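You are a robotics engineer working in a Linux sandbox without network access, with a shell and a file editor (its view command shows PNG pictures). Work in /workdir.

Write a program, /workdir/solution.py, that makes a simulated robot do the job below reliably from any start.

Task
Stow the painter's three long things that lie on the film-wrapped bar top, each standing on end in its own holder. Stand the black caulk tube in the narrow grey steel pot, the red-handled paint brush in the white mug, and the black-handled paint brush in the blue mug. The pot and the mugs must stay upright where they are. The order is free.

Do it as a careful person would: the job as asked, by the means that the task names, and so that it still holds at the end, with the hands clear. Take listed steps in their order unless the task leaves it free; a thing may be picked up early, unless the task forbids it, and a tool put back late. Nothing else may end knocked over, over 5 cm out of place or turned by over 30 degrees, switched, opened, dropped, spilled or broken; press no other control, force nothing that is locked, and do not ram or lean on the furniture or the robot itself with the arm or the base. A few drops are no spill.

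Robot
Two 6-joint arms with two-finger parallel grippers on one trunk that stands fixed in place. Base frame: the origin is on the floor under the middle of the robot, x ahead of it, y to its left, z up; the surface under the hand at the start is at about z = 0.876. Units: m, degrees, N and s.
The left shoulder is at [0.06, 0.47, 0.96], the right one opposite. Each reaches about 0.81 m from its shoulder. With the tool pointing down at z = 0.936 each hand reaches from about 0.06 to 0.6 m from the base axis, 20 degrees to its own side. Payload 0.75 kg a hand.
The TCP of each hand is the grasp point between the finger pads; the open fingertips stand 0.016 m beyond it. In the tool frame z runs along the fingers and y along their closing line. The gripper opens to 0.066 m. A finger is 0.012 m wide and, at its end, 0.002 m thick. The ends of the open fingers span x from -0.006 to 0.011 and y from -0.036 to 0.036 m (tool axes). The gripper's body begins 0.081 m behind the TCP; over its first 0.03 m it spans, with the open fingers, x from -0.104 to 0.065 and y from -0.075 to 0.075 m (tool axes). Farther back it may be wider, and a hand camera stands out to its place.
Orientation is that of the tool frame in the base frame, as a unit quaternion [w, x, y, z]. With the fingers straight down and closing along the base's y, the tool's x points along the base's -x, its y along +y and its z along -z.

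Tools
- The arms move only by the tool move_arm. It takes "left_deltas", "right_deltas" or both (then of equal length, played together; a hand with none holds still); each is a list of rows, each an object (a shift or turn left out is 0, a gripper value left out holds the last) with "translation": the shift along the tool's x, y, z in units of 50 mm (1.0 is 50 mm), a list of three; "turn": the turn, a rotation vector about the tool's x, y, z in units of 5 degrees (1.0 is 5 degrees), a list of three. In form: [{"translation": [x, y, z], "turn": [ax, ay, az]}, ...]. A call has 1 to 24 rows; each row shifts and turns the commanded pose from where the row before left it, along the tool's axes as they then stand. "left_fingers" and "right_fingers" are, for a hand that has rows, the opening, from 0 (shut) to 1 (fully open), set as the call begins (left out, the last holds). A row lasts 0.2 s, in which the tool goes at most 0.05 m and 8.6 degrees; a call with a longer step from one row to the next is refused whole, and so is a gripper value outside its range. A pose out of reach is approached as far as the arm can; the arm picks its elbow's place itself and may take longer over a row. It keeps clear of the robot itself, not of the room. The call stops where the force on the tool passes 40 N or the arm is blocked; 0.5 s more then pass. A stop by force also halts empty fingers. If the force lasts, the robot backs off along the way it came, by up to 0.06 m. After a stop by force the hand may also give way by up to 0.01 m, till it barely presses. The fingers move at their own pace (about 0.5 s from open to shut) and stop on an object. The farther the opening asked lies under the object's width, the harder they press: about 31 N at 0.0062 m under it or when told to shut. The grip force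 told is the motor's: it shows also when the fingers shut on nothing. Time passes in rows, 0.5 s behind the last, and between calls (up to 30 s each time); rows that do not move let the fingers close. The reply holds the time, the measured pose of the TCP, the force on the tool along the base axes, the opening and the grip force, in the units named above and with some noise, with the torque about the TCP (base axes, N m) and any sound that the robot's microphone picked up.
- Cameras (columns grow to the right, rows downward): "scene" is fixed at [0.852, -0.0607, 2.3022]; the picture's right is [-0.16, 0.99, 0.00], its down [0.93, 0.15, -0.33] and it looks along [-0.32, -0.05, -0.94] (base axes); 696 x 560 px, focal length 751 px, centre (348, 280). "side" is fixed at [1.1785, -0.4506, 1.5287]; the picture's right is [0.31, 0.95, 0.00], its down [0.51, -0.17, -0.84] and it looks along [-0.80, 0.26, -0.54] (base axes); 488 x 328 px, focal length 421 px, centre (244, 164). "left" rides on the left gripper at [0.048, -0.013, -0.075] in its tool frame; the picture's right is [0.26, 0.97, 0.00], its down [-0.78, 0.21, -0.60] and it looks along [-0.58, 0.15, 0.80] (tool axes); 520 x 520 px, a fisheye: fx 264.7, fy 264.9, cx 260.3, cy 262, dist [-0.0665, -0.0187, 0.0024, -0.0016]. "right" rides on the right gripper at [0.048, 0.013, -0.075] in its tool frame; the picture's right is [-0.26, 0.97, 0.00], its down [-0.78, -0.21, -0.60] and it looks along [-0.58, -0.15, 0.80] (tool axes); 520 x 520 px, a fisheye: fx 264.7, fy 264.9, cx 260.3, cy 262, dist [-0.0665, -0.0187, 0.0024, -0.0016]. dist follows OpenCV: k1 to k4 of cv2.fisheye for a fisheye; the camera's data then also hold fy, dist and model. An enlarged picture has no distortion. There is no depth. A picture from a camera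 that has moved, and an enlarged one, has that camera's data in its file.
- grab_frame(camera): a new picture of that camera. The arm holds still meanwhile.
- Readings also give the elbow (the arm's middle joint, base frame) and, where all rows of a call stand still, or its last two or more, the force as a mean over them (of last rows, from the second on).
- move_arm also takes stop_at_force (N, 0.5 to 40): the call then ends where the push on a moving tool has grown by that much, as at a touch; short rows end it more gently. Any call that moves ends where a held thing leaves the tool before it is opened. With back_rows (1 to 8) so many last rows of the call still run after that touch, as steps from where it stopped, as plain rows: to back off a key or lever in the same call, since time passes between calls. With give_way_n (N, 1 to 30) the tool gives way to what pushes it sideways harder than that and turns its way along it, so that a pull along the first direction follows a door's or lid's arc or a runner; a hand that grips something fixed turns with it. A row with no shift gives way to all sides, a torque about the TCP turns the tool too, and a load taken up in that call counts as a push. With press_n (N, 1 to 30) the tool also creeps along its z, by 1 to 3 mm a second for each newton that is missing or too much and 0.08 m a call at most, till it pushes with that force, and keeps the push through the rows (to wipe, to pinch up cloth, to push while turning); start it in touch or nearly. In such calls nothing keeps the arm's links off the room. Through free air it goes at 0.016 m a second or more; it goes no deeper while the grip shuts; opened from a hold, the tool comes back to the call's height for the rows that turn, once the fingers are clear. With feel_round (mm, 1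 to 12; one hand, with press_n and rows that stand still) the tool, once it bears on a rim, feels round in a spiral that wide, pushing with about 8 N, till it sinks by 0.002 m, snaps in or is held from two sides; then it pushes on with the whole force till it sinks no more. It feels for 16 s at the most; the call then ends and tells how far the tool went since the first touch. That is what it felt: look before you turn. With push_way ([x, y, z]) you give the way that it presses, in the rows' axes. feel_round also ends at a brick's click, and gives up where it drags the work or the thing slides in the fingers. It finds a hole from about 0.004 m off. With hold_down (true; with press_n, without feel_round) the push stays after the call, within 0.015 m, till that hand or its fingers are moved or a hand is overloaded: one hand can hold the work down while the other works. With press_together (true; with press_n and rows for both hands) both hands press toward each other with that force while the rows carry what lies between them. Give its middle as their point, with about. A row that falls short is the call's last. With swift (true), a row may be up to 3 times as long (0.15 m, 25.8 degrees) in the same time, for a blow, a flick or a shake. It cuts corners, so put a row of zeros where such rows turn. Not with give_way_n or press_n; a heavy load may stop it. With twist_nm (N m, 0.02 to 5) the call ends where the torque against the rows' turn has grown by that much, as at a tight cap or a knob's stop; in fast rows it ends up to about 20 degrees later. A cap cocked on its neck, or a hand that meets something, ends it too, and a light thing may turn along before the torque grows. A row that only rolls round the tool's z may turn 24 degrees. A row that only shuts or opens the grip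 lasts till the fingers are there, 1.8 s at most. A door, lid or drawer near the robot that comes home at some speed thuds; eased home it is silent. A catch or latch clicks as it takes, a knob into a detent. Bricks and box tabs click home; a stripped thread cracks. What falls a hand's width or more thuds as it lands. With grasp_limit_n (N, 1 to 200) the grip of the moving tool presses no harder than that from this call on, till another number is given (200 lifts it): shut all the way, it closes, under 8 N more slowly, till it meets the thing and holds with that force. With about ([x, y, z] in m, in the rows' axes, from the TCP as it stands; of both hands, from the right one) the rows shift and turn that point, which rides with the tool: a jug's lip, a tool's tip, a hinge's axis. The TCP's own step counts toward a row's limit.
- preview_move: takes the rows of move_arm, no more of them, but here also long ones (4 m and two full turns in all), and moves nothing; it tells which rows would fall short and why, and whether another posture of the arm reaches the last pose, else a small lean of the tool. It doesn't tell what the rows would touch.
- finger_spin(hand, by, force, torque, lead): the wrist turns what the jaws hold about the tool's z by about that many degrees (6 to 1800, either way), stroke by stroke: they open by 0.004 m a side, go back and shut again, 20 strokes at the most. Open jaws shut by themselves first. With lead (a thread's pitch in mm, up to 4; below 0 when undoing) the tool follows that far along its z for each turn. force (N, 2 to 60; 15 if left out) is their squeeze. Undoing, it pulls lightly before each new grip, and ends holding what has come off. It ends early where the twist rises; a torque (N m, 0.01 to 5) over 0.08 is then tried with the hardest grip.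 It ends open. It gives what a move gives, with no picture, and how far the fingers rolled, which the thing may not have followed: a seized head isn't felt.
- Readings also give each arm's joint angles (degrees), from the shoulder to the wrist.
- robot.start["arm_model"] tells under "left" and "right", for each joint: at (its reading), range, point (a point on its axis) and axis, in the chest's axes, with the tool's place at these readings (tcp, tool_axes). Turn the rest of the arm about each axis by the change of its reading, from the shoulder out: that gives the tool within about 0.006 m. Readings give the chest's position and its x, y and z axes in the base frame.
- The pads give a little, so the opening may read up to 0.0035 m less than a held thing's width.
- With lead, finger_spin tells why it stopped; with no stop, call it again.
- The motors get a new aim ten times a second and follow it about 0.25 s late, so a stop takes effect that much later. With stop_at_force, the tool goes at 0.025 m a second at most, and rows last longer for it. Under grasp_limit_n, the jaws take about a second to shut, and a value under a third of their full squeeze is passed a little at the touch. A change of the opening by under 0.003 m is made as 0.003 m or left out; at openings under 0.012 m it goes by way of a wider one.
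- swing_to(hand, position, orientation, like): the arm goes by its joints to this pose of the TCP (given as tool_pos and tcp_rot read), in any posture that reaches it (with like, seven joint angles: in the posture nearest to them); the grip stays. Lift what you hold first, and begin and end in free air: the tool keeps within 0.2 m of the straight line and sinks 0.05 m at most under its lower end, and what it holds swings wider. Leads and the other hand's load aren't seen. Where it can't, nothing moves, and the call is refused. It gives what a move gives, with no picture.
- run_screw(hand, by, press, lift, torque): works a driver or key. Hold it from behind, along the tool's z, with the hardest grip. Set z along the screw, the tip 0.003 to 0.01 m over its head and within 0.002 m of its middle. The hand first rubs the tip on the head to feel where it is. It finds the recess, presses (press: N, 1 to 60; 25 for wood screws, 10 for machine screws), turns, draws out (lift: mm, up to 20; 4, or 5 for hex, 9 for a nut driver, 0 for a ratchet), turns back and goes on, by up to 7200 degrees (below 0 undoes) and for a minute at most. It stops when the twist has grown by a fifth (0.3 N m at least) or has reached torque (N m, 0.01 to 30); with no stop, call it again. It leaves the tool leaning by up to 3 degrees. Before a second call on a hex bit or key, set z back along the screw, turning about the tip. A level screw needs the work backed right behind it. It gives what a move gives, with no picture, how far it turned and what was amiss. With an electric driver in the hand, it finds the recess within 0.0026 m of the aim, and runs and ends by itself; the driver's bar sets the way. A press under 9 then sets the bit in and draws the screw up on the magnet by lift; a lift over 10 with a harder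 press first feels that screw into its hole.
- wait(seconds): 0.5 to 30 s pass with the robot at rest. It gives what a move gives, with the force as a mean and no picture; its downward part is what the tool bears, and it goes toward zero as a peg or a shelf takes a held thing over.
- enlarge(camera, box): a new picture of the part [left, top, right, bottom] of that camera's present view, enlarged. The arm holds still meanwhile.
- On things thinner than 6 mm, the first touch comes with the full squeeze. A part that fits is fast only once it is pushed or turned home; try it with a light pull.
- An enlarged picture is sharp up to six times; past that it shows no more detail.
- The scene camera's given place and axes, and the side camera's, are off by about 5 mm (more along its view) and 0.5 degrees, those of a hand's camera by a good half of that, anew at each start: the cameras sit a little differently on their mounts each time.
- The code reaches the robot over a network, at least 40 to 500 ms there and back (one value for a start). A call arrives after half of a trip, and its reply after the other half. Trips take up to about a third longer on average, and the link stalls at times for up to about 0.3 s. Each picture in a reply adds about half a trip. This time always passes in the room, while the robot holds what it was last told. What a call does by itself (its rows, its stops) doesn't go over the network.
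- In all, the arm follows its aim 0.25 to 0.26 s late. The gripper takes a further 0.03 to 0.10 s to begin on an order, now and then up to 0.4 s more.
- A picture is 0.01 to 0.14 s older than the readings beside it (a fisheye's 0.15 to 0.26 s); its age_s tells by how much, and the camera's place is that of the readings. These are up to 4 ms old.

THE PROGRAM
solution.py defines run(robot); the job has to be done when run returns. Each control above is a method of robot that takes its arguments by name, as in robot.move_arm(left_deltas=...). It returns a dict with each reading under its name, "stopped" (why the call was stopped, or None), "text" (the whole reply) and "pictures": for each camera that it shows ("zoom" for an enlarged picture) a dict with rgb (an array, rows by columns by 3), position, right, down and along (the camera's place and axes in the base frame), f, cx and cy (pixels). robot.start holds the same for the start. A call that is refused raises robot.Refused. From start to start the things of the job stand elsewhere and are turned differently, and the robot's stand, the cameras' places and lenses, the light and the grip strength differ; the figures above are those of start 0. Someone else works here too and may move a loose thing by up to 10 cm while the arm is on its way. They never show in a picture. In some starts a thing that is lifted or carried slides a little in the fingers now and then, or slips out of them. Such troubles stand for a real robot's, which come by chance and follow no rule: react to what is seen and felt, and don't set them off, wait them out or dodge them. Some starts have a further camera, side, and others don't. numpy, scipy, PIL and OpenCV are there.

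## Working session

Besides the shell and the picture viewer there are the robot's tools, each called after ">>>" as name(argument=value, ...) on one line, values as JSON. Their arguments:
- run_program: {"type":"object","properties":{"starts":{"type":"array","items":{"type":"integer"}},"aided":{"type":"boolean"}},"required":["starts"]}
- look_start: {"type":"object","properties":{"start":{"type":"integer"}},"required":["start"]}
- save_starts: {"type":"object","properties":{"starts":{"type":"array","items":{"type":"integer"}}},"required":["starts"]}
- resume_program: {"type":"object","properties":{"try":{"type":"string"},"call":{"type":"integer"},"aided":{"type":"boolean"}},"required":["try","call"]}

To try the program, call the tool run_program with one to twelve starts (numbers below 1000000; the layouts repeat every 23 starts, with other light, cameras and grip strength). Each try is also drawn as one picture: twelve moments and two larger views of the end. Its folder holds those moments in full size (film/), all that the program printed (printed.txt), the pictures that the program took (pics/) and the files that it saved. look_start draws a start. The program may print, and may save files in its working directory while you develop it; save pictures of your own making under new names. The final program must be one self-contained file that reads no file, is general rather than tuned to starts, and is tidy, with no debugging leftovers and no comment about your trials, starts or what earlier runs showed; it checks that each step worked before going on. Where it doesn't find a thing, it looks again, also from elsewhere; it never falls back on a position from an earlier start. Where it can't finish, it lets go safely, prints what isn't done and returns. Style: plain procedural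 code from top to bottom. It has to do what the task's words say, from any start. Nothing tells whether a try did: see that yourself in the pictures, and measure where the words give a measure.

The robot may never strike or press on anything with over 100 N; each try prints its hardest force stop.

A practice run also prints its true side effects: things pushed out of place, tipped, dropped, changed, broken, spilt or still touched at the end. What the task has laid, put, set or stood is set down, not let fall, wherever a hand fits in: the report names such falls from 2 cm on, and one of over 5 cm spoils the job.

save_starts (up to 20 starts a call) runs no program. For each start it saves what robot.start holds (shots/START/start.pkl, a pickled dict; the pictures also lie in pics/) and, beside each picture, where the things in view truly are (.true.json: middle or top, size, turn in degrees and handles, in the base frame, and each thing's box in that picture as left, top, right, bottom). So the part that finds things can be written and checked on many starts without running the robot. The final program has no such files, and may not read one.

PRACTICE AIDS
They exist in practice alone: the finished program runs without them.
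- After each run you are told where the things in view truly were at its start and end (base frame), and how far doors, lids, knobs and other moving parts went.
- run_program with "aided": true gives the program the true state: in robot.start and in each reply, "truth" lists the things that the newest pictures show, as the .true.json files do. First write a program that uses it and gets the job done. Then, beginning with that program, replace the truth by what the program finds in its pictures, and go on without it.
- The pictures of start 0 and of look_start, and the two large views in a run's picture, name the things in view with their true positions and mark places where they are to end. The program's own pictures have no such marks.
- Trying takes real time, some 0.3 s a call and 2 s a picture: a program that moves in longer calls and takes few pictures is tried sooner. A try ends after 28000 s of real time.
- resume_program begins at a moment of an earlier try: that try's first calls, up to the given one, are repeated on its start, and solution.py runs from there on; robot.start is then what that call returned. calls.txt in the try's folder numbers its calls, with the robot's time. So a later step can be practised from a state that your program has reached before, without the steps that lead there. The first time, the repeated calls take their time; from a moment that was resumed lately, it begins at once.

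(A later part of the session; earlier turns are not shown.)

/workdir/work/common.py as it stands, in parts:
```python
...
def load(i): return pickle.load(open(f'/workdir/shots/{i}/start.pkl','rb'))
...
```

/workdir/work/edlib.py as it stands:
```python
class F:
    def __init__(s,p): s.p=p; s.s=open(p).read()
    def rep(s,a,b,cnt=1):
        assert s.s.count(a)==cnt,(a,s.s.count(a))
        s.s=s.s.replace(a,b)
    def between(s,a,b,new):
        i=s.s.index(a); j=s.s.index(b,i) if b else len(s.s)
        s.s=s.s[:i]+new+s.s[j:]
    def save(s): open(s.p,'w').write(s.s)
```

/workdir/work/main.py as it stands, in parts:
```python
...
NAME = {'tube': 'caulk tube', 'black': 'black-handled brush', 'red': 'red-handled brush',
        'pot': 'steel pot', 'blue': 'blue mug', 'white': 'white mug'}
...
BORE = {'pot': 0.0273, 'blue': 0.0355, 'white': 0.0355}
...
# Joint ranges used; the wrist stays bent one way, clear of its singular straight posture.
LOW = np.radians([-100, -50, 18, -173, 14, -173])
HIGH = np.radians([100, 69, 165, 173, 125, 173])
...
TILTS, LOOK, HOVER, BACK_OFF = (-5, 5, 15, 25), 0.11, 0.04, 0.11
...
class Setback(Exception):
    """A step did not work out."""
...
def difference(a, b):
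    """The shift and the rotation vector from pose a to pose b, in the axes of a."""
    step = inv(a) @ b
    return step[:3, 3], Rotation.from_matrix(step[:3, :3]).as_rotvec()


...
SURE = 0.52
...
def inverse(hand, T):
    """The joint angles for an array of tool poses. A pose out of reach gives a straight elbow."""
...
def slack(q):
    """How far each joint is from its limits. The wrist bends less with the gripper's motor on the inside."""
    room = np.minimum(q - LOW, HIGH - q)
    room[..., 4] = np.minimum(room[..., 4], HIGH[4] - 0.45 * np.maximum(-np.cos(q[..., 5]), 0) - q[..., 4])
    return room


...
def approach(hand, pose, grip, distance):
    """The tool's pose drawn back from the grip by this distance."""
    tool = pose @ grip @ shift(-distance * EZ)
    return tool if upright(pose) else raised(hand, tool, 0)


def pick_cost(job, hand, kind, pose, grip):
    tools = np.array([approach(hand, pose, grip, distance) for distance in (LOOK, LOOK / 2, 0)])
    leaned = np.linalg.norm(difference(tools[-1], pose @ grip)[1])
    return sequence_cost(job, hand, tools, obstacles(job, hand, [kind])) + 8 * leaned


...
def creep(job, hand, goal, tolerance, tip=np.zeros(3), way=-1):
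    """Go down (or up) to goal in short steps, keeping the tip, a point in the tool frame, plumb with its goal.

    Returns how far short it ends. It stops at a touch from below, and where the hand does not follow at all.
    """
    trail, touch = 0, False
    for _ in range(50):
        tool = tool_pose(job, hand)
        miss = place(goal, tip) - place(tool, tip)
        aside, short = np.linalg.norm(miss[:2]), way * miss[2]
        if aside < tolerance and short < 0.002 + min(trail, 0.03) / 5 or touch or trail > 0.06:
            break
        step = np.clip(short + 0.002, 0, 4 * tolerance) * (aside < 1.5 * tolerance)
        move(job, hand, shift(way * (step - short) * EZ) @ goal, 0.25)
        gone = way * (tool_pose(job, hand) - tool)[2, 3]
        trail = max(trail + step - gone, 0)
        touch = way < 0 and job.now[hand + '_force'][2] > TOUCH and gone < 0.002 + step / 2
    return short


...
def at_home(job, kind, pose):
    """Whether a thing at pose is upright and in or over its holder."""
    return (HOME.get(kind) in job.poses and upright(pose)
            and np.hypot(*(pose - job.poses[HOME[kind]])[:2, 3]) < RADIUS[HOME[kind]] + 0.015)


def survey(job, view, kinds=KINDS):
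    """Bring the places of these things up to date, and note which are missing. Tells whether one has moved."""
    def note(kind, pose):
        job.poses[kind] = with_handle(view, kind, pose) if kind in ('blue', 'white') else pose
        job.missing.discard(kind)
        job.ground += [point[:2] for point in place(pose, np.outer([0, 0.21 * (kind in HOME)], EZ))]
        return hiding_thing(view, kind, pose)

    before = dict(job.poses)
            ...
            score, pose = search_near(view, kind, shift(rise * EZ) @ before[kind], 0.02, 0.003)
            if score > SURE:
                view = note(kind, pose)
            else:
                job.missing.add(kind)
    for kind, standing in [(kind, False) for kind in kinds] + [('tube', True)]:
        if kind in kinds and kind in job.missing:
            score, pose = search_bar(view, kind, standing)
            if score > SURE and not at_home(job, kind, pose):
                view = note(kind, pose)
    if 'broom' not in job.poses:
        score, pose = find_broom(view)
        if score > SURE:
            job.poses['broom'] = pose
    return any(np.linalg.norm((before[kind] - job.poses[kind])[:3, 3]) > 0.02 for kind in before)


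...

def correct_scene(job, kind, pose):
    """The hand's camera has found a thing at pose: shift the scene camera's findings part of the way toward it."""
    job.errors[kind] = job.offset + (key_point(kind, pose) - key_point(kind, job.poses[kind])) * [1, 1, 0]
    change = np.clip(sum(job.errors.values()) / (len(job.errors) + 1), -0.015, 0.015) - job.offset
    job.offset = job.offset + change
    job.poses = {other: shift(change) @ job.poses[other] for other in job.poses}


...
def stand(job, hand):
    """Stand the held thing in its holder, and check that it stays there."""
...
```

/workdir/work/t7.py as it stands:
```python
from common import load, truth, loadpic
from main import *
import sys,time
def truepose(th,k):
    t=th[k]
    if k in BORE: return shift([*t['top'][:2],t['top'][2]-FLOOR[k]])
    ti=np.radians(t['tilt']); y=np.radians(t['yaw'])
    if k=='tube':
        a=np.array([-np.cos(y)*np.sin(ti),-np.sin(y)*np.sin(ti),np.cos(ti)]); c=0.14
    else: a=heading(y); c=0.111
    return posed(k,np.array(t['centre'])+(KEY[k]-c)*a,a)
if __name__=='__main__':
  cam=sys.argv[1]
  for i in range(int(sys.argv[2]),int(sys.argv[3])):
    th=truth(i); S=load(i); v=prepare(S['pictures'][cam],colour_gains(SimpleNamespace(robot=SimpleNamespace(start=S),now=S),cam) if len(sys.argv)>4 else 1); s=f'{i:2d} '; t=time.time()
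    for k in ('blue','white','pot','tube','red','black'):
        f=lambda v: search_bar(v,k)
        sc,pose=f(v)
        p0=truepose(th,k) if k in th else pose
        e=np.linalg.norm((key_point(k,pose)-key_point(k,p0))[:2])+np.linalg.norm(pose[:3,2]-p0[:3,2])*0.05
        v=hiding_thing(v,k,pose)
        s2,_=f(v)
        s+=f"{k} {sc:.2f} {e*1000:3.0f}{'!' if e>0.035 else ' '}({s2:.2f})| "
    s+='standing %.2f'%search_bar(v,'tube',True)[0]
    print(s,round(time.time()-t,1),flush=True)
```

```bash
cd /workdir/work; export OMP_NUM_THREADS=1; python3 - <<'E'
from edlib import F
f=F('main.py')
f.rep('''    tools = np.array([approach(hand, pose, grip, distance) for distance in (LOOK, LOOK / 2, 0)])
    leaned = np.linalg.norm(difference(tools[-1], pose @ grip)[1])
''','''    tools = np.array([approach(hand, pose, grip, LOOK), approach(hand, pose, grip, LOOK / 2), pose @ grip])
    leaned = np.linalg.norm(difference(approach(hand, pose, grip, 0), pose @ grip)[1])
''')
f.rep('''LOW = np.radians([-100, -50, 18,''','''LOW = np.radians([-100, -50, 22,''')
f.rep('''    correct_scene(job, kind, pose)
    if upright''','''    correct_scene(job, kind, pose)
    if slack(inverse(hand, pose @ grip)).min() < -0.07:
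        raise Setback('the %s hand does not reach the %s' % (hand, NAME[kind]))
    if upright''')
f.rep('''    trail, touch = 0, False
''','''    trail, idle, touch = 0, 0, False
''')
f.rep('''or touch or trail > 0.06:''','''or touch or trail > 0.06 or idle > 11:''')
f.rep('''        trail = max(trail + step - gone, 0)
''','''        trail, idle = max(trail + step - gone, 0), 0 if step else idle + 1
''')
f.rep('''def survey(job''','''def taken(job, kind, pose):
    """Whether this is a holder at a place where another one is known to stand."""
    return kind in BORE and any(np.hypot(*(pose - job.poses[other])[:2, 3]) < 0.06
                                for other in set(BORE) - job.missing)


def survey(job''')
f.rep('''if score > SURE and not at_home(job, kind, pose):''','''if score > SURE and not at_home(job, kind, pose) and not taken(job, kind, pose):''')
f.save()
E
python3 - <<'E'
import glob,pickle,numpy as np,collections
# longest runs of idle creep steps in earlier logs (short calls with no vertical step)
C=collections.Counter()
from lg import *
for d in sorted(glob.glob('/workdir/runs/02[01]_*')):
    L=[e for e in pickle.load(open(d+'/log.pkl','rb')) if e[0]=='call']; n=0; z=None
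    for e in L[1:]:
        if e[2]=='move_arm':
            h='left' if 'left_deltas' in e[3] else 'right'; p=e[4][h+'_tool_pos']
            if z is not None and abs(p[2]-z)<0.002 and len(e[3])==1: n+=1; continue
            z=p[2]
        C[n]+=1; n=0
print(sorted(C.items()))
E
(python3 t9.py 0 12 > p0.txt & python3 t9.py 12 23 > p1.txt; wait); cat p0.txt p1.txt | cut -c1-100 | awk '$5>1.4 || /!!|INF/'; python3 t15.py | head -3
```

```text
[(0, 2973), (1, 135), (2, 26), (3, 25), (4, 6), (5, 13), (6, 6), (7, 6), (8, 13), (9, 5), (10, 1)]
 0 black right c  1.7 (seat 0.6) tilt   5 az -160 lean -11 | gap 6 44 41 wall 454 room 19 x 0.39 z 1
 5 black right c  1.7 (seat 0.6) tilt   5 az -160 lean -11 | gap 6 40 41 wall 454 room 19 x 0.40 z 1
 9 black left  c  3.7 (seat 3.2) tilt  25 az  168 lean  11 | gap 39 22 41 wall 396 room 18 x 0.51 z 
16 black left  c  2.6 (seat 0.8) tilt  -5 az  164 lean -11 | gap 5 32 41 wall 440 room 15 x 0.43 z 1
20 black right c  3.4 (seat 3.3) tilt  15 az -116 lean  11 | gap 39 39 41 wall 296 room 15 x 0.38 z 
tube 220 inf 5 noseat 12 >20 17
black 230 inf 5 noseat 28 >20 33
red 230 inf 1 noseat 15 >20 16
```

```bash
cd /workdir/work; cp main.py main_v8.py; cat main.py harness.py > ../solution.py
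```

```text
(no output)
```

>>> run_program(starts=[112,21,9,108,6,113,114,115,116,117,118,119], aided=true)

```text
start 112: the program ran to its end; ended at 394 s after 253 calls; force stops 0; side effects: none; picture: runs/025_start112/film.png
truly, at the start (base frame, m): latex caulk tube middle [0.49, -0.241, 0.903], turned 90.0 degrees; stick pot top [0.572, -0.333, 0.88], turned -128.0 degrees; sash brush middle [0.472, 0.067, 0.895], turned 86.0 degrees; mug top [0.49, 0.307, 0.883], turned 0.0 degrees; paint brush middle [0.385, -0.031, 0.895], turned -100.0 degrees; mug top [0.6, 0.06, 0.892], turned 0.0 degrees; mug middle [0.508, 0.307, 0.923], turned 0.0 degrees; stirrer pot middle [0.572, -0.333, 0.926], turned -128.0 degrees; mug middle [0.617, 0.06, 0.933], turned 0.0 degrees
truly, at the end (base frame, m): latex caulk tube middle [0.573, -0.333, 1.02], turned -43.0 degrees; stick pot top [0.572, -0.333, 0.88], turned -128.0 degrees; sash brush middle [0.52, 0.317, 0.983], turned 18.0 degrees; mug top [0.49, 0.307, 0.883], turned 0.0 degrees; paint brush middle [0.584, 0.032, 0.991], turned -116.0 degrees; mug top [0.6, 0.06, 0.892], turned 0.0 degrees; mug middle [0.508, 0.307, 0.923], turned 0.0 degrees
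 the measured one 
Setback: the red-handled brush slipped out of the fingers.
  #196 t300 left rows 4 {'left_fingers': 1} pos [465.,120.,936.7] F [1.,-1.,1.] w 0.0655  
  #199 picture scene
    bar tube 0.30 [250.,-277.,903.] ax[-0.007,-1.,0.024]
    bar black 0.37 [731.,163.,892.] ax[0.639,-0.769,0.029]
    bar red 0.92 [457.,118.,892.] ax[0.047,0.999,0.02]
PLAN red cost 0.67 left tilt 25 at 0.154 way 1
  #202 picture scene
  #203 picture left
    near red 0.88 [457.,119.,889.] ax[0.093,0.995,0.035]
  #206 picture left
    near red 0.83 [455.,117.,889.] ax[0.101,0.994,0.028]
  #208 picture left
    near red 0.80 [454.,116.,889.] ax[0.103,0.994,0.027]
    offset [-3.2,-3.7,0.]
    CREEP short 7.8 Fz 14 z 900.2
    EASE z 900.2 Fz 6
  #218 t339 left rows 4 {'left_fingers': 0} pos [457.1,120.7,900.] F [5.,-2.,9.] w 0.0374  
  #221 picture scene
  #223 picture left
    held red True 0.78/0.78 tcp in thing [10.1,0.8,159.] tilt 26.0 side 1.5 foot [479.8,312.2,1024.] ax [0.17,0.033,0.985]
  #224 picture scene
  #225 picture left
    near white 0.97 [492.,318.,986.] ax[-0.025,-0.057,0.998]
    near white 0.71 [492.,318.,983.] ax[-0.023,-0.072,0.997]
    CREEP short 3.2 Fz 5 z 1164.2
  #229 picture left
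    in_place (0.129, 0.2) True n 18 median 0.38 mm
    SIGHT 0.62 holder [492.,315.,984.] ax[-0.022,-0.073,0.997] moved [0.2,-1.4,-0.9] foot in holder [-8.6,1.4,117.2] ax [0.182,0.037,0.983]
    CREEP short -2.4 Fz 6 z 1109.3
  #235 picture left
    in_place (0.129, 0.2) True n 18 median 0.40 mm
    SIGHT 0.67 holder [491.,310.,983.] ax[-0.02,-0.071,0.997] moved [0.4,-0.9,-0.6] foot in holder [-8.6,-0.8,62.9] ax [0.184,0.038,0.982]
    CREEP short 7.4 Fz 20 z 1046.0
    EASE z 1046.4 Fz 3
  #248 t379 left rows 4 {'left_fingers': 1} pos [498.1,301.2,1041.6] F [1.,-0.,5.] w 0.0659  
  #250 picture left
    near white 0.70 [493.,303.,986.] ax[-0.047,-0.069,0.997]
    STAND red thing 0.85 foot [-28.,-7.7,8.2] lean 34
  #253 picture scene
    bar tube 0.29 [249.,-277.,903.] ax[-0.008,-1.,0.028]
    bar black 0.42 [458.,322.,892.] ax[-0.935,-0.337,0.111]
    bar red 0.52 [580.,349.,892.] ax[0.929,0.369,0.021]
Done: the caulk tube in the steel pot.
Done: the black-handled brush in the blue mug.
Done: the red-handled brush in the white mug.
END latex caulk tube [0.573, -0.333, 1.02] tilt 0 [0.88, 1.16]
END sash brush [0.52, 0.317, 0.983] tilt 59 [0.883, 1.083]
END paint brush [0.584, 0.032, 0.991] tilt 121 [0.891, 1.091]
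END mug [0.508, 0.307, 0.923] tilt 0 [0.876, 0.971]

start 21: the program ran to its end; ended at 288 s after 219 calls; force stops 0; side effects: none; picture: runs/025_start21/film.png
truly, at the start (base frame, m): latex caulk tube middle [0.49, -0.141, 0.903], turned 90.0 degrees; stick pot top [0.59, -0.317, 0.88], turned 22.0 degrees; sash brush middle [0.441, 0.25, 0.895], turned -180.0 degrees; mug top [0.49, 0.408, 0.883], turned 0.0 degrees; paint brush middle [0.439, 0.17, 0.895], turned -180.0 degrees; mug top [0.6, 0.16, 0.892], turned 0.0 degrees; mug middle [0.617, 0.16, 0.933], turned 0.0 degrees; mug middle [0.508, 0.408, 0.923], turned 0.0 degrees; stirrer pot middle [0.59, -0.317, 0.926], turned 22.0 degrees
truly, at the end (base frame, m): latex caulk tube middle [0.592, -0.316, 1.02], turned -51.0 degrees; stick pot top [0.59, -0.317, 0.88], turned 22.0 degrees; sash brush middle [0.517, 0.422, 0.983], turned 29.0 degrees; mug top [0.49, 0.407, 0.883], turned 0.0 degrees; paint brush middle [0.628, 0.157, 0.992], turned -7.0 degrees; mug top [0.6, 0.16, 0.892], turned 0.0 degrees; mug middle [0.508, 0.407, 0.923], turned 0.0 degrees

    bar tube 0.43 [775.,-510.,903.] ax[-0.011,-0.978,0.209]
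    bar black 0.50 [708.,292.,892.] ax[-0.708,0.706,0.001]
PLAN red cost 0.32 left tilt 15 at 0.152 way 1
  #161 picture scene
  #162 picture left
    near red 0.74 [395.,233.,897.] ax[-0.999,-0.048,0.006]
  #164 picture left
    near red 0.47 [396.,239.,889.] ax[-0.999,-0.046,-0.023]
  #166 picture left
    near red 0.30 [397.,242.,891.] ax[-0.998,-0.055,-0.024]
    offset [-12.8,-15.,0.]
    CREEP short 12.9 Fz 23 z 907.5
    EASE z 907.8 Fz 4
  #176 t229 left rows 4 {'left_fingers': 0} pos [394.3,241.5,907.2] F [1.,0.,6.] w 0.0370  
  #179 picture scene
  #183 picture left
    held red True 0.82/0.82 tcp in thing [6.7,2.5,149.1] tilt -1.0 side 0.4 foot [451.1,387.2,1040.3] ax [0.347,0.284,0.894]
Setback: the red-handled brush moved in the fingers.
  #184 picture scene
  #186 picture left
    held red True 0.87/0.87 tcp in thing [6.7,2.8,149.] tilt -1.0 side 0.6 foot [487.8,413.,1023.1] ax [0.16,0.108,0.981]
  #187 picture scene
  #188 picture left
    near white 0.68 [479.,396.,968.] ax[0.076,0.037,0.996]
  #190 picture left
    near white 0.66 [477.,396.,965.] ax[0.012,0.085,0.996]
    CREEP short -0.7 Fz 5 z 1130.7
  #196 picture left
    in_place (0.129, 0.2) True n 20 median 0.25 mm
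    SIGHT 0.73 holder [476.,399.,965.] ax[0.01,0.092,0.996] moved [-0.8,0.8,-1.8] foot in holder [-6.2,-4.9,114.1] ax [0.149,0.109,0.983]
    CREEP short -0.6 Fz 6 z 1080.9
  #201 picture left
    in_place (0.129, 0.2) True n 19 median 0.21 mm
    SIGHT 0.67 holder [475.,406.,965.] ax[0.009,0.094,0.996] moved [-1.5,2.5,-0.6] foot in holder [-5.3,-8.,64.6] ax [0.151,0.111,0.982]
    CREEP short 8.5 Fz 20 z 1017.2
    EASE z 1017.6 Fz 2
  #215 t275 left rows 4 {'left_fingers': 1} pos [488.7,423.2,1013.6] F [5.,-3.,1.] w 0.0660  
  #217 picture left
    near white 0.54 [469.,412.,954.] ax[0.014,0.064,0.998]
    STAND red thing 0.77 foot [-18.4,-11.6,5.8] lean 33
  #219 picture scene
    bar tube 0.43 [773.,-510.,903.] ax[-0.012,-0.978,0.21]
    bar black 0.51 [706.,292.,892.] ax[-0.709,0.706,-0.]
    bar red 0.47 [544.,516.,892.] ax[0.564,0.825,-0.031]
Done: the caulk tube in the steel pot.
Done: the black-handled brush in the blue mug.
Done: the red-handled brush in the white mug.
END latex caulk tube [0.592, -0.316, 1.02] tilt 0 [0.88, 1.16]
END sash brush [0.517, 0.422, 0.983] tilt 60 [0.883, 1.083]
END paint brush [0.628, 0.157, 0.992] tilt 61 [0.891, 1.094]
END mug [0.508, 0.407, 0.923] tilt 0 [0.876, 0.971]

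start 9: the program ran to its end; ended at 300 s after 201 calls; force stops 3, the hardest at 40 N; side effects: none; picture: runs/025_start9/film.png
truly, at the start (base frame, m): latex caulk tube middle [0.59, -0.191, 0.903], turned 90.0 degrees; stick pot top [0.606, -0.4, 0.88], turned 100.0 degrees; sash brush middle [0.542, 0.199, 0.895], turned 180.0 degrees; mug top [0.478, 0.395, 0.883], turned 128.0 degrees; paint brush middle [0.513, 0.025, 0.895], turned 95.0 degrees; mug top [0.7, 0.11, 0.892], turned 0.0 degrees; mug middle [0.467, 0.409, 0.923], turned 128.0 degrees; stirrer pot middle [0.606, -0.4, 0.926], turned 100.0 degrees
truly, at the end (base frame, m): latex caulk tube middle [0.607, -0.401, 1.02], turned -56.0 degrees; stick pot top [0.606, -0.4, 0.88], turned 100.0 degrees; sash brush middle [0.5, 0.417, 0.983], turned 46.0 degrees; mug top [0.478, 0.395, 0.883], turned 129.0 degrees; paint brush middle [0.666, 0.115, 0.991], turned 171.0 degrees; mug top [0.7, 0.11, 0.892], turned 0.0 degrees; mug middle [0.467, 0.408, 0.923], turned 129.0 degrees
ers': 1} pos [651.1,114.2,1024.2] F [-2.,1.,3.] w 0.0661  
  #138 picture left
    near blue 0.71 [685.,98.,975.] ax[-0.013,0.099,0.995]
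    STAND black thing 0.59 foot [7.9,-2.1,3.8] lean 23
  #141 picture scene
    bar tube 0.12 [400.,412.,903.] ax[-0.999,-0.032,0.039]
    bar black 0.34 [673.,141.,892.] ax[-0.978,0.206,0.032]
PLAN red cost 0.26 left tilt 15 at 0.152 way 1
  #143 picture scene
  #144 picture left
    near red 0.71 [504.,194.,900.] ax[-0.997,-0.067,-0.035]
  #146 picture left
    near red 0.48 [502.,194.,897.] ax[-0.996,-0.065,-0.055]
  #149 picture left
    near red 0.33 [501.,196.,897.] ax[-0.996,-0.061,-0.057]
    offset [-5.2,-6.3,0.]
    CREEP short 6.5 Fz 17 z 907.0
    EASE z 907.3 Fz 6
  #159 t239 left rows 4 {'left_fingers': 0} pos [498.2,194.4,906.] F [-7.,4.,4.] w 0.0375  
  #162 picture scene
  #165 picture left
    held red True 0.79/0.79 tcp in thing [7.4,-1.2,149.] tilt 10.7 side -0.1 foot [463.3,373.7,1033.4] ax [0.163,0.223,0.961]
  #166 picture scene
  #167 picture left
    near white 0.86 [487.,374.,986.] ax[-0.065,0.073,0.995]
  #170 picture left
    near white 0.73 [487.,373.,980.] ax[-0.064,0.073,0.995]
    CREEP short -0.3 Fz 3 z 1145.9
  #175 picture left
    in_place (0.129, 0.2) True n 19 median 0.38 mm
    SIGHT 0.65 holder [483.,373.,981.] ax[-0.064,0.075,0.995] moved [-1.8,-2.2,-1.6] foot in holder [-3.,-5.,113.4] ax [0.124,0.145,0.982]
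    CREEP short -1.5 Fz 5 z 1096.1
  #181 picture left
    in_place (0.129, 0.2) True n 19 median 0.25 mm
    SIGHT 0.59 holder [479.,376.,979.] ax[-0.066,0.077,0.995] moved [-1.2,-0.7,-1.9] foot in holder [-2.8,-6.,65.1] ax [0.127,0.136,0.983]
    CREEP short 8.9 Fz 20 z 1031.3
    EASE z 1031.8 Fz 3
  #197 t287 left rows 4 {'left_fingers': 1} pos [474.1,392.9,1028.] F [2.,-0.,1.] w 0.0661  
  #199 picture left
    near white 0.56 [475.,377.,974.] ax[-0.07,0.064,0.995]
    STAND red thing 0.77 foot [-16.3,-17.6,6.1] lean 33
  #201 picture scene
    bar tube 0.11 [693.,-436.,903.] ax[0.971,-0.229,0.072]
    bar black 0.37 [672.,140.,892.] ax[-0.978,0.204,0.033]
    bar red 0.43 [506.,479.,892.] ax[0.419,0.905,-0.076]
Done: the caulk tube in the steel pot.
Done: the black-handled brush in the blue mug.
Done: the red-handled brush in the white mug.
END latex caulk tube [0.607, -0.401, 1.02] tilt 0 [0.88, 1.16]
END sash brush [0.5, 0.417, 0.983] tilt 60 [0.883, 1.083]
END paint brush [0.666, 0.115, 0.991] tilt 122 [0.892, 1.089]
END mug [0.467, 0.408, 0.923] tilt 0 [0.876, 0.971]

start 108: the program ran to its end; ended at 325 s after 214 calls; force stops 0; side effects: none; picture: runs/025_start108/film.png
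truly, at the start (base frame, m): latex caulk tube middle [0.54, -0.241, 0.903], turned 90.0 degrees; stick pot top [0.622, -0.392, 0.88], turned 92.0 degrees; sash brush middle [0.377, 0.275, 0.886], turned -48.0 degrees; mug top [0.54, 0.307, 0.883], turned 0.0 degrees; paint brush middle [0.489, 0.07, 0.895], turned -180.0 degrees; mug top [0.65, 0.06, 0.892], turned 0.0 degrees; mug middle [0.558, 0.307, 0.923], turned 0.0 degrees; mug middle [0.667, 0.06, 0.933], turned 0.0 degrees
truly, at the end (base frame, m): latex caulk tube middle [0.623, -0.393, 1.02], turned -56.0 degrees; stick pot top [0.622, -0.392, 0.88], turned 92.0 degrees; sash brush middle [0.569, 0.32, 0.983], turned 27.0 degrees; mug top [0.54, 0.307, 0.883], turned 0.0 degrees; paint brush middle [0.677, 0.053, 0.992], turned -14.0 degrees; mug top [0.65, 0.06, 0.892], turned 0.0 degrees
ded pose is now the measured one 
Setback: the red-handled brush slipped out of the fingers.
  #153 t228 left rows 4 {'left_fingers': 1} pos [400.1,234.7,1035.1] F [-1.,-1.,2.] w 0.0660  
  #155 picture scene
    bar tube 0.28 [420.,-616.,903.] ax[-0.009,-0.996,0.087]
    bar black 0.43 [752.,56.,892.] ax[0.967,-0.202,-0.155]
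    bar red 0.93 [384.,209.,892.] ax[-0.402,-0.914,0.059]
PLAN red cost 0.32 left tilt 15 at 0.152 way 1
  #157 picture scene
  #158 picture left
    near red 0.70 [395.,225.,887.] ax[-0.36,-0.931,-0.059]
  #161 picture left
    near red 0.63 [395.,220.,885.] ax[-0.372,-0.928,-0.017]
  #163 picture left
    near red 0.61 [394.,218.,885.] ax[-0.378,-0.926,-0.013]
    offset [7.4,3.7,0.]
    CREEP short 6.3 Fz 15 z 894.5
    EASE z 894.5 Fz 9
  #171 t262 left rows 4 {'left_fingers': 0} pos [391.8,215.4,894.7] F [3.,-2.,6.] w 0.0370  
  #174 picture scene
  #178 picture left
    held red True 0.87/0.87 tcp in thing [11.1,1.1,148.6] tilt 9.4 side -0.1 foot [521.1,302.9,1031.3] ax [0.253,0.12,0.96]
  #179 picture scene
  #180 picture left
    near white 0.96 [553.,307.,985.] ax[-0.031,0.001,1.]
  #182 picture left
    near white 0.76 [553.,306.,981.] ax[-0.045,-0.002,0.999]
    CREEP short 1.5 Fz 3 z 1150.9
  #187 picture left
    in_place (0.129, 0.2) True n 19 median 0.17 mm
    SIGHT 0.66 holder [555.,303.,982.] ax[-0.047,-0.002,0.999] moved [4.8,-2.1,0.3] foot in holder [-13.,-0.5,115.8] ax [0.177,0.076,0.981]
    CREEP short 4.3 Fz 6 z 1104.8
  #193 picture left
    in_place (0.129, 0.2) True n 19 median 0.19 mm
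    SIGHT 0.64 holder [554.,303.,982.] ax[-0.049,-0.002,0.999] moved [1.1,-0.6,-0.4] foot in holder [-6.7,-1.6,69.8] ax [0.17,0.076,0.983]
    CREEP short 14.0 Fz 18 z 1040.9
    EASE z 1040.8 Fz 2
  #209 t311 left rows 4 {'left_fingers': 1} pos [553.4,303.3,1037.1] F [-2.,3.,2.] w 0.0660  
  #212 picture left
    near white 0.68 [551.,305.,991.] ax[-0.106,-0.002,0.994]
    STAND red thing 0.82 foot [-16.6,-9.2,5.3] lean 28
  #214 picture scene
    bar tube 0.28 [421.,-617.,903.] ax[-0.009,-0.996,0.087]
    bar black 0.43 [753.,56.,892.] ax[0.966,-0.205,-0.16]
    bar red 0.51 [625.,360.,892.] ax[0.871,0.491,-0.013]
Done: the caulk tube in the steel pot.
Done: the black-handled brush in the blue mug.
Done: the red-handled brush in the white mug.
END latex caulk tube [0.623, -0.393, 1.02] tilt 0 [0.88, 1.16]
END sash brush [0.569, 0.32, 0.983] tilt 120 [0.883, 1.084]
END paint brush [0.677, 0.053, 0.992] tilt 61 [0.891, 1.093]

start 6: the program ran to its end; ended at 288 s after 195 calls; force stops 0; side effects: none; picture: runs/025_start6/film.png
truly, at the start (base frame, m): latex caulk tube middle [0.49, -0.141, 0.903], turned 90.0 degrees; stick pot top [0.638, -0.283, 0.88], turned -113.0 degrees; sash brush middle [0.442, 0.25, 0.895], turned 180.0 degrees; paint brush middle [0.439, 0.17, 0.895], turned -180.0 degrees; mug top [0.6, 0.16, 0.892], turned 0.0 degrees; mug middle [0.508, 0.407, 0.923], turned 0.0 degrees; mug middle [0.617, 0.16, 0.933], turned 0.0 degrees; stirrer pot middle [0.638, -0.283, 0.926], turned -113.0 degrees
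truly, at the end (base frame, m): latex caulk tube middle [0.638, -0.284, 1.02], turned -42.0 degrees; stick pot top [0.638, -0.283, 0.88], turned -113.0 degrees; sash brush middle [0.517, 0.423, 0.983], turned 32.0 degrees; mug top [0.49, 0.407, 0.883], turned 0.0 degrees; paint brush middle [0.628, 0.158, 0.992], turned -4.0 degrees; mug top [0.6, 0.16, 0.892], turned 0.0 degrees
 CREEP short 11.4 Fz 14 z 1046.9
    EASE z 1047.1 Fz 2
  #130 t183 left rows 4 {'left_fingers': 1} pos [605.8,165.9,1043.1] F [0.,-1.,6.] w 0.0660  
  #133 picture left
    near blue 0.79 [595.,167.,982.] ax[-0.04,0.039,0.998]
    STAND black thing 0.63 foot [-23.8,1.,7.] lean 33
  #136 picture scene
    bar tube 0.17 [809.,-504.,903.] ax[-0.011,-0.979,0.202]
    bar black 0.47 [701.,288.,892.] ax[-0.651,0.755,-0.081]
PLAN red cost 0.32 left tilt 15 at 0.152 way 1
  #139 picture scene
  #140 picture left
    near red 0.74 [397.,249.,895.] ax[-0.999,-0.023,0.027]
  #143 picture left
    near red 0.46 [400.,252.,891.] ax[-1.,-0.022,-0.008]
  #146 picture left
    near red 0.36 [399.,251.,894.] ax[-0.999,-0.041,0.022]
    offset [-15.,-2.8,0.]
    CREEP short 5.7 Fz 24 z 903.2
    EASE z 903.4 Fz 9
  #156 t228 left rows 4 {'left_fingers': 0} pos [395.6,248.,902.6] F [1.,-1.,13.] w 0.0373  
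  #159 picture scene
  #163 picture left
    held red True 0.81/0.81 tcp in thing [6.5,0.6,153.2] tilt 14.5 side -1.2 foot [488.,395.5,1024.5] ax [0.132,0.147,0.98]
  #164 picture scene
  #165 picture left
    near white 0.80 [490.,403.,977.] ax[0.059,0.051,0.997]
    near white 0.83 [487.,402.,978.] ax[0.,0.033,0.999]
    CREEP short 0.6 Fz 4 z 1149.5
  #169 picture left
    in_place (0.129, 0.2) True n 18 median 0.22 mm
    SIGHT 0.77 holder [487.,403.,977.] ax[-0.,0.033,0.999] moved [-0.1,0.8,-0.6] foot in holder [-7.4,-7.8,115.9] ax [0.156,0.124,0.98]
    CREEP short 0.8 Fz 6 z 1099.6
  #175 picture left
    in_place (0.129, 0.2) True n 18 median 0.15 mm
    SIGHT 0.71 holder [487.,406.,977.] ax[-0.001,0.033,0.999] moved [-0.3,1.,-0.9] foot in holder [-5.2,-6.1,66.6] ax [0.139,0.125,0.982]
    CREEP short 10.8 Fz 19 z 1036.0
    EASE z 1036.9 Fz 1
  #191 t274 left rows 4 {'left_fingers': 1} pos [497.,415.6,1033.2] F [-4.,3.,-0.] w 0.0660  
  #193 picture left
    near white 0.65 [483.,409.,974.] ax[-0.01,0.014,1.]
    STAND red thing 0.89 foot [-20.4,-12.6,5.9] lean 32
  #195 picture scene
    bar tube 0.28 [796.,110.,903.] ax[0.983,0.181,-0.018]
    bar black 0.47 [699.,288.,892.] ax[-0.65,0.755,-0.084]
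    bar red 0.46 [552.,502.,892.] ax[0.618,0.785,0.04]
Done: the caulk tube in the steel pot.
Done: the black-handled brush in the blue mug.
Done: the red-handled brush in the white mug.
END latex caulk tube [0.638, -0.284, 1.02] tilt 0 [0.88, 1.16]
END sash brush [0.517, 0.423, 0.983] tilt 59 [0.883, 1.083]
END paint brush [0.628, 0.158, 0.992] tilt 61 [0.891, 1.094]

start 113: the program ran to its end; ended at 527 s after 342 calls; force stops 0; side effects: none; picture: runs/025_start113/film.png
truly, at the start (base frame, m): latex caulk tube middle [0.49, -0.141, 0.903], turned 90.0 degrees; stick pot top [0.59, -0.317, 0.88], turned 22.0 degrees; sash brush middle [0.442, 0.25, 0.895], turned 180.0 degrees; paint brush middle [0.439, 0.17, 0.895], turned -180.0 degrees; mug top [0.6, 0.16, 0.892], turned 0.0 degrees; mug middle [0.508, 0.407, 0.923], turned 0.0 degrees; mug middle [0.617, 0.16, 0.933], turned 0.0 degrees; stirrer pot middle [0.59, -0.317, 0.926], turned 22.0 degrees
truly, at the end (base frame, m): latex caulk tube middle [0.594, -0.317, 1.02], turned 72.0 degrees; stick pot top [0.591, -0.317, 0.88], turned 22.0 degrees; sash brush middle [0.516, 0.425, 0.983], turned 34.0 degrees; mug top [0.49, 0.407, 0.883], turned 0.0 degrees; paint brush middle [0.578, 0.144, 1.002], turned -111.0 degrees; mug top [0.6, 0.16, 0.892], turned 0.0 degrees; mug middle [0.508, 0.407, 0.923], turned 0.0 degrees
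gers.
  #288 t441 left rows 4 {'left_fingers': 1} pos [404.6,91.3,985.9] F [2.,-3.,2.] w 0.0655  
  #290 picture scene
    bar tube 0.31 [794.,395.,903.] ax[0.71,0.628,0.318]
    bar red 0.47 [552.,476.,892.] ax[0.717,0.697,0.007]
    bar black 0.67 [432.,127.,891.] ax[-0.536,0.839,0.091]
PLAN black cost 1.32 left tilt 25 at 0.154 way 1
  #293 picture scene
    near black 0.55 [432.,128.,892.] ax[-0.533,0.841,0.093]
  #294 picture left
    near black 0.64 [432.,116.,900.] ax[-0.598,0.798,-0.079]
  #296 picture left
    near black 0.57 [431.,119.,897.] ax[-0.597,0.799,-0.073]
  #299 picture left
    near black 0.53 [433.,122.,895.] ax[-0.599,0.796,-0.088]
    offset [1.7,-10.9,0.]
    CREEP short 16.5 Fz 21 z 914.4
    EASE z 914.6 Fz 6
  #308 t473 left rows 4 {'left_fingers': 0} pos [427.8,125.4,913.5] F [-9.,7.,2.] w 0.0374  
  #311 picture scene
  #315 picture left
    held black True 0.61/0.61 tcp in thing [16.9,3.3,156.4] tilt 23.7 side 0.2 foot [594.,163.1,1020.] ax [0.206,-0.057,0.977]
  #316 picture scene
  #317 picture left
    near blue 0.56 [596.,146.,995.] ax[-0.035,0.105,0.994]
    near blue 0.61 [596.,144.,991.] ax[-0.155,0.016,0.988]
    CREEP short -7.5 Fz 8 z 1158.2
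  #320 picture left
    in_place (0.129, 0.2) True n 21 median 0.28 mm
    SIGHT 0.41 holder [591.,149.,997.] ax[-0.155,0.016,0.988] moved [1.9,3.7,-0.6] foot in holder [-3.3,-2.6,99.9] ax [0.207,-0.078,0.975]
    CREEP short 1.7 Fz 3 z 1124.0
  #326 picture left
    in_place (0.129, 0.2) True n 21 median 0.26 mm
    SIGHT 0.34 holder [584.,155.,999.] ax[-0.154,0.016,0.988] moved [-0.1,5.8,0.3] foot in holder [-6.5,-3.8,63.6] ax [0.174,-0.046,0.984]
    CREEP short 2.7 Fz 7 z 1054.9
    EASE z 1053.6 Fz 2
  #337 t511 left rows 4 {'left_fingers': 1} pos [567.8,153.1,1053.2] F [-3.,3.,0.] w 0.0659  
  #339 picture left
    near blue 0.74 [590.,157.,976.] ax[-0.012,0.098,0.995]
    STAND black thing 0.57 foot [-6.7,-5.4,3.7] lean 9
  #342 picture scene
    bar tube 0.35 [783.,410.,903.] ax[0.692,0.641,0.333]
    bar red 0.48 [554.,477.,892.] ax[0.714,0.7,0.008]
    bar black 0.41 [691.,285.,892.] ax[-0.702,0.711,-0.047]
Done: the caulk tube in the steel pot.
Done: the black-handled brush in the blue mug.
Done: the red-handled brush in the white mug.
END latex caulk tube [0.594, -0.317, 1.02] tilt 0 [0.88, 1.16]
END sash brush [0.516, 0.425, 0.983] tilt 59 [0.883, 1.083]
END paint brush [0.578, 0.144, 1.002] tilt 92 [0.889, 1.114]
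END mug [0.508, 0.407, 0.923] tilt 0 [0.876, 0.971]

start 114: the program ran to its end; ended at 330 s after 221 calls; force stops 0; side effects: none; picture: runs/025_start114/film.png
truly, at the start (base frame, m): latex caulk tube middle [0.49, -0.141, 0.903], turned 90.0 degrees; stick pot top [0.464, -0.35, 0.88], turned -9.0 degrees; sash brush middle [0.441, 0.25, 0.895], turned -180.0 degrees; mug top [0.49, 0.408, 0.883], turned 0.0 degrees; paint brush middle [0.439, 0.17, 0.895], turned -180.0 degrees; mug top [0.6, 0.16, 0.892], turned 0.0 degrees; mug middle [0.508, 0.408, 0.923], turned 0.0 degrees; mug middle [0.617, 0.16, 0.933], turned 0.0 degrees; stirrer pot middle [0.464, -0.35, 0.926], turned -9.0 degrees
truly, at the end (base frame, m): latex caulk tube middle [0.465, -0.351, 1.02], turned -52.0 degrees; stick pot top [0.464, -0.35, 0.88], turned -9.0 degrees; sash brush middle [0.516, 0.425, 0.983], turned 35.0 degrees; mug top [0.49, 0.407, 0.883], turned 0.0 degrees; paint brush middle [0.628, 0.154, 0.992], turned -12.0 degrees; mug top [0.6, 0.16, 0.892], turned 0.0 degrees; stirrer pot middle [0.464, -0.35, 0.926], turned -9.0 degrees
 0.36 [520.,477.,892.] ax[0.476,0.872,-0.112]
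PLAN black cost 0.85 left tilt 25 at 0.154 way 1
  #162 picture scene
    near black 0.58 [345.,164.,891.] ax[-0.99,0.137,-0.031]
  #163 picture left
    near black 0.61 [341.,172.,884.] ax[-0.986,0.138,-0.09]
  #165 picture left
    near black 0.61 [341.,171.,886.] ax[-0.988,0.127,-0.084]
  #167 picture left
    near black 0.60 [342.,171.,887.] ax[-0.988,0.124,-0.089]
    offset [-11.,7.4,0.]
    CREEP short 2.7 Fz 17 z 892.9
    EASE z 892.9 Fz 4
  #178 t265 left rows 4 {'left_fingers': 0} pos [337.7,172.8,892.3] F [0.,-0.,8.] w 0.0371  
  #181 picture scene
  #185 picture left
    held black True 0.66/0.66 tcp in thing [6.,1.3,155.8] tilt 18.1 side 1.0 foot [574.4,173.7,1033.9] ax [0.282,-0.09,0.955]
Setback: the black-handled brush moved in the fingers.
  #186 picture scene
  #188 picture left
    held black True 0.64/0.64 tcp in thing [6.,1.1,155.5] tilt 18.4 side 0.8 foot [591.4,161.5,1020.] ax [0.189,-0.033,0.981]
  #189 picture scene
  #190 picture left
    near blue 0.90 [593.,173.,982.] ax[-0.011,-0.04,0.999]
  #193 picture left
    near blue 0.89 [594.,174.,982.] ax[0.001,-0.016,1.]
    CREEP short 2.4 Fz 2 z 1158.4
  #197 picture left
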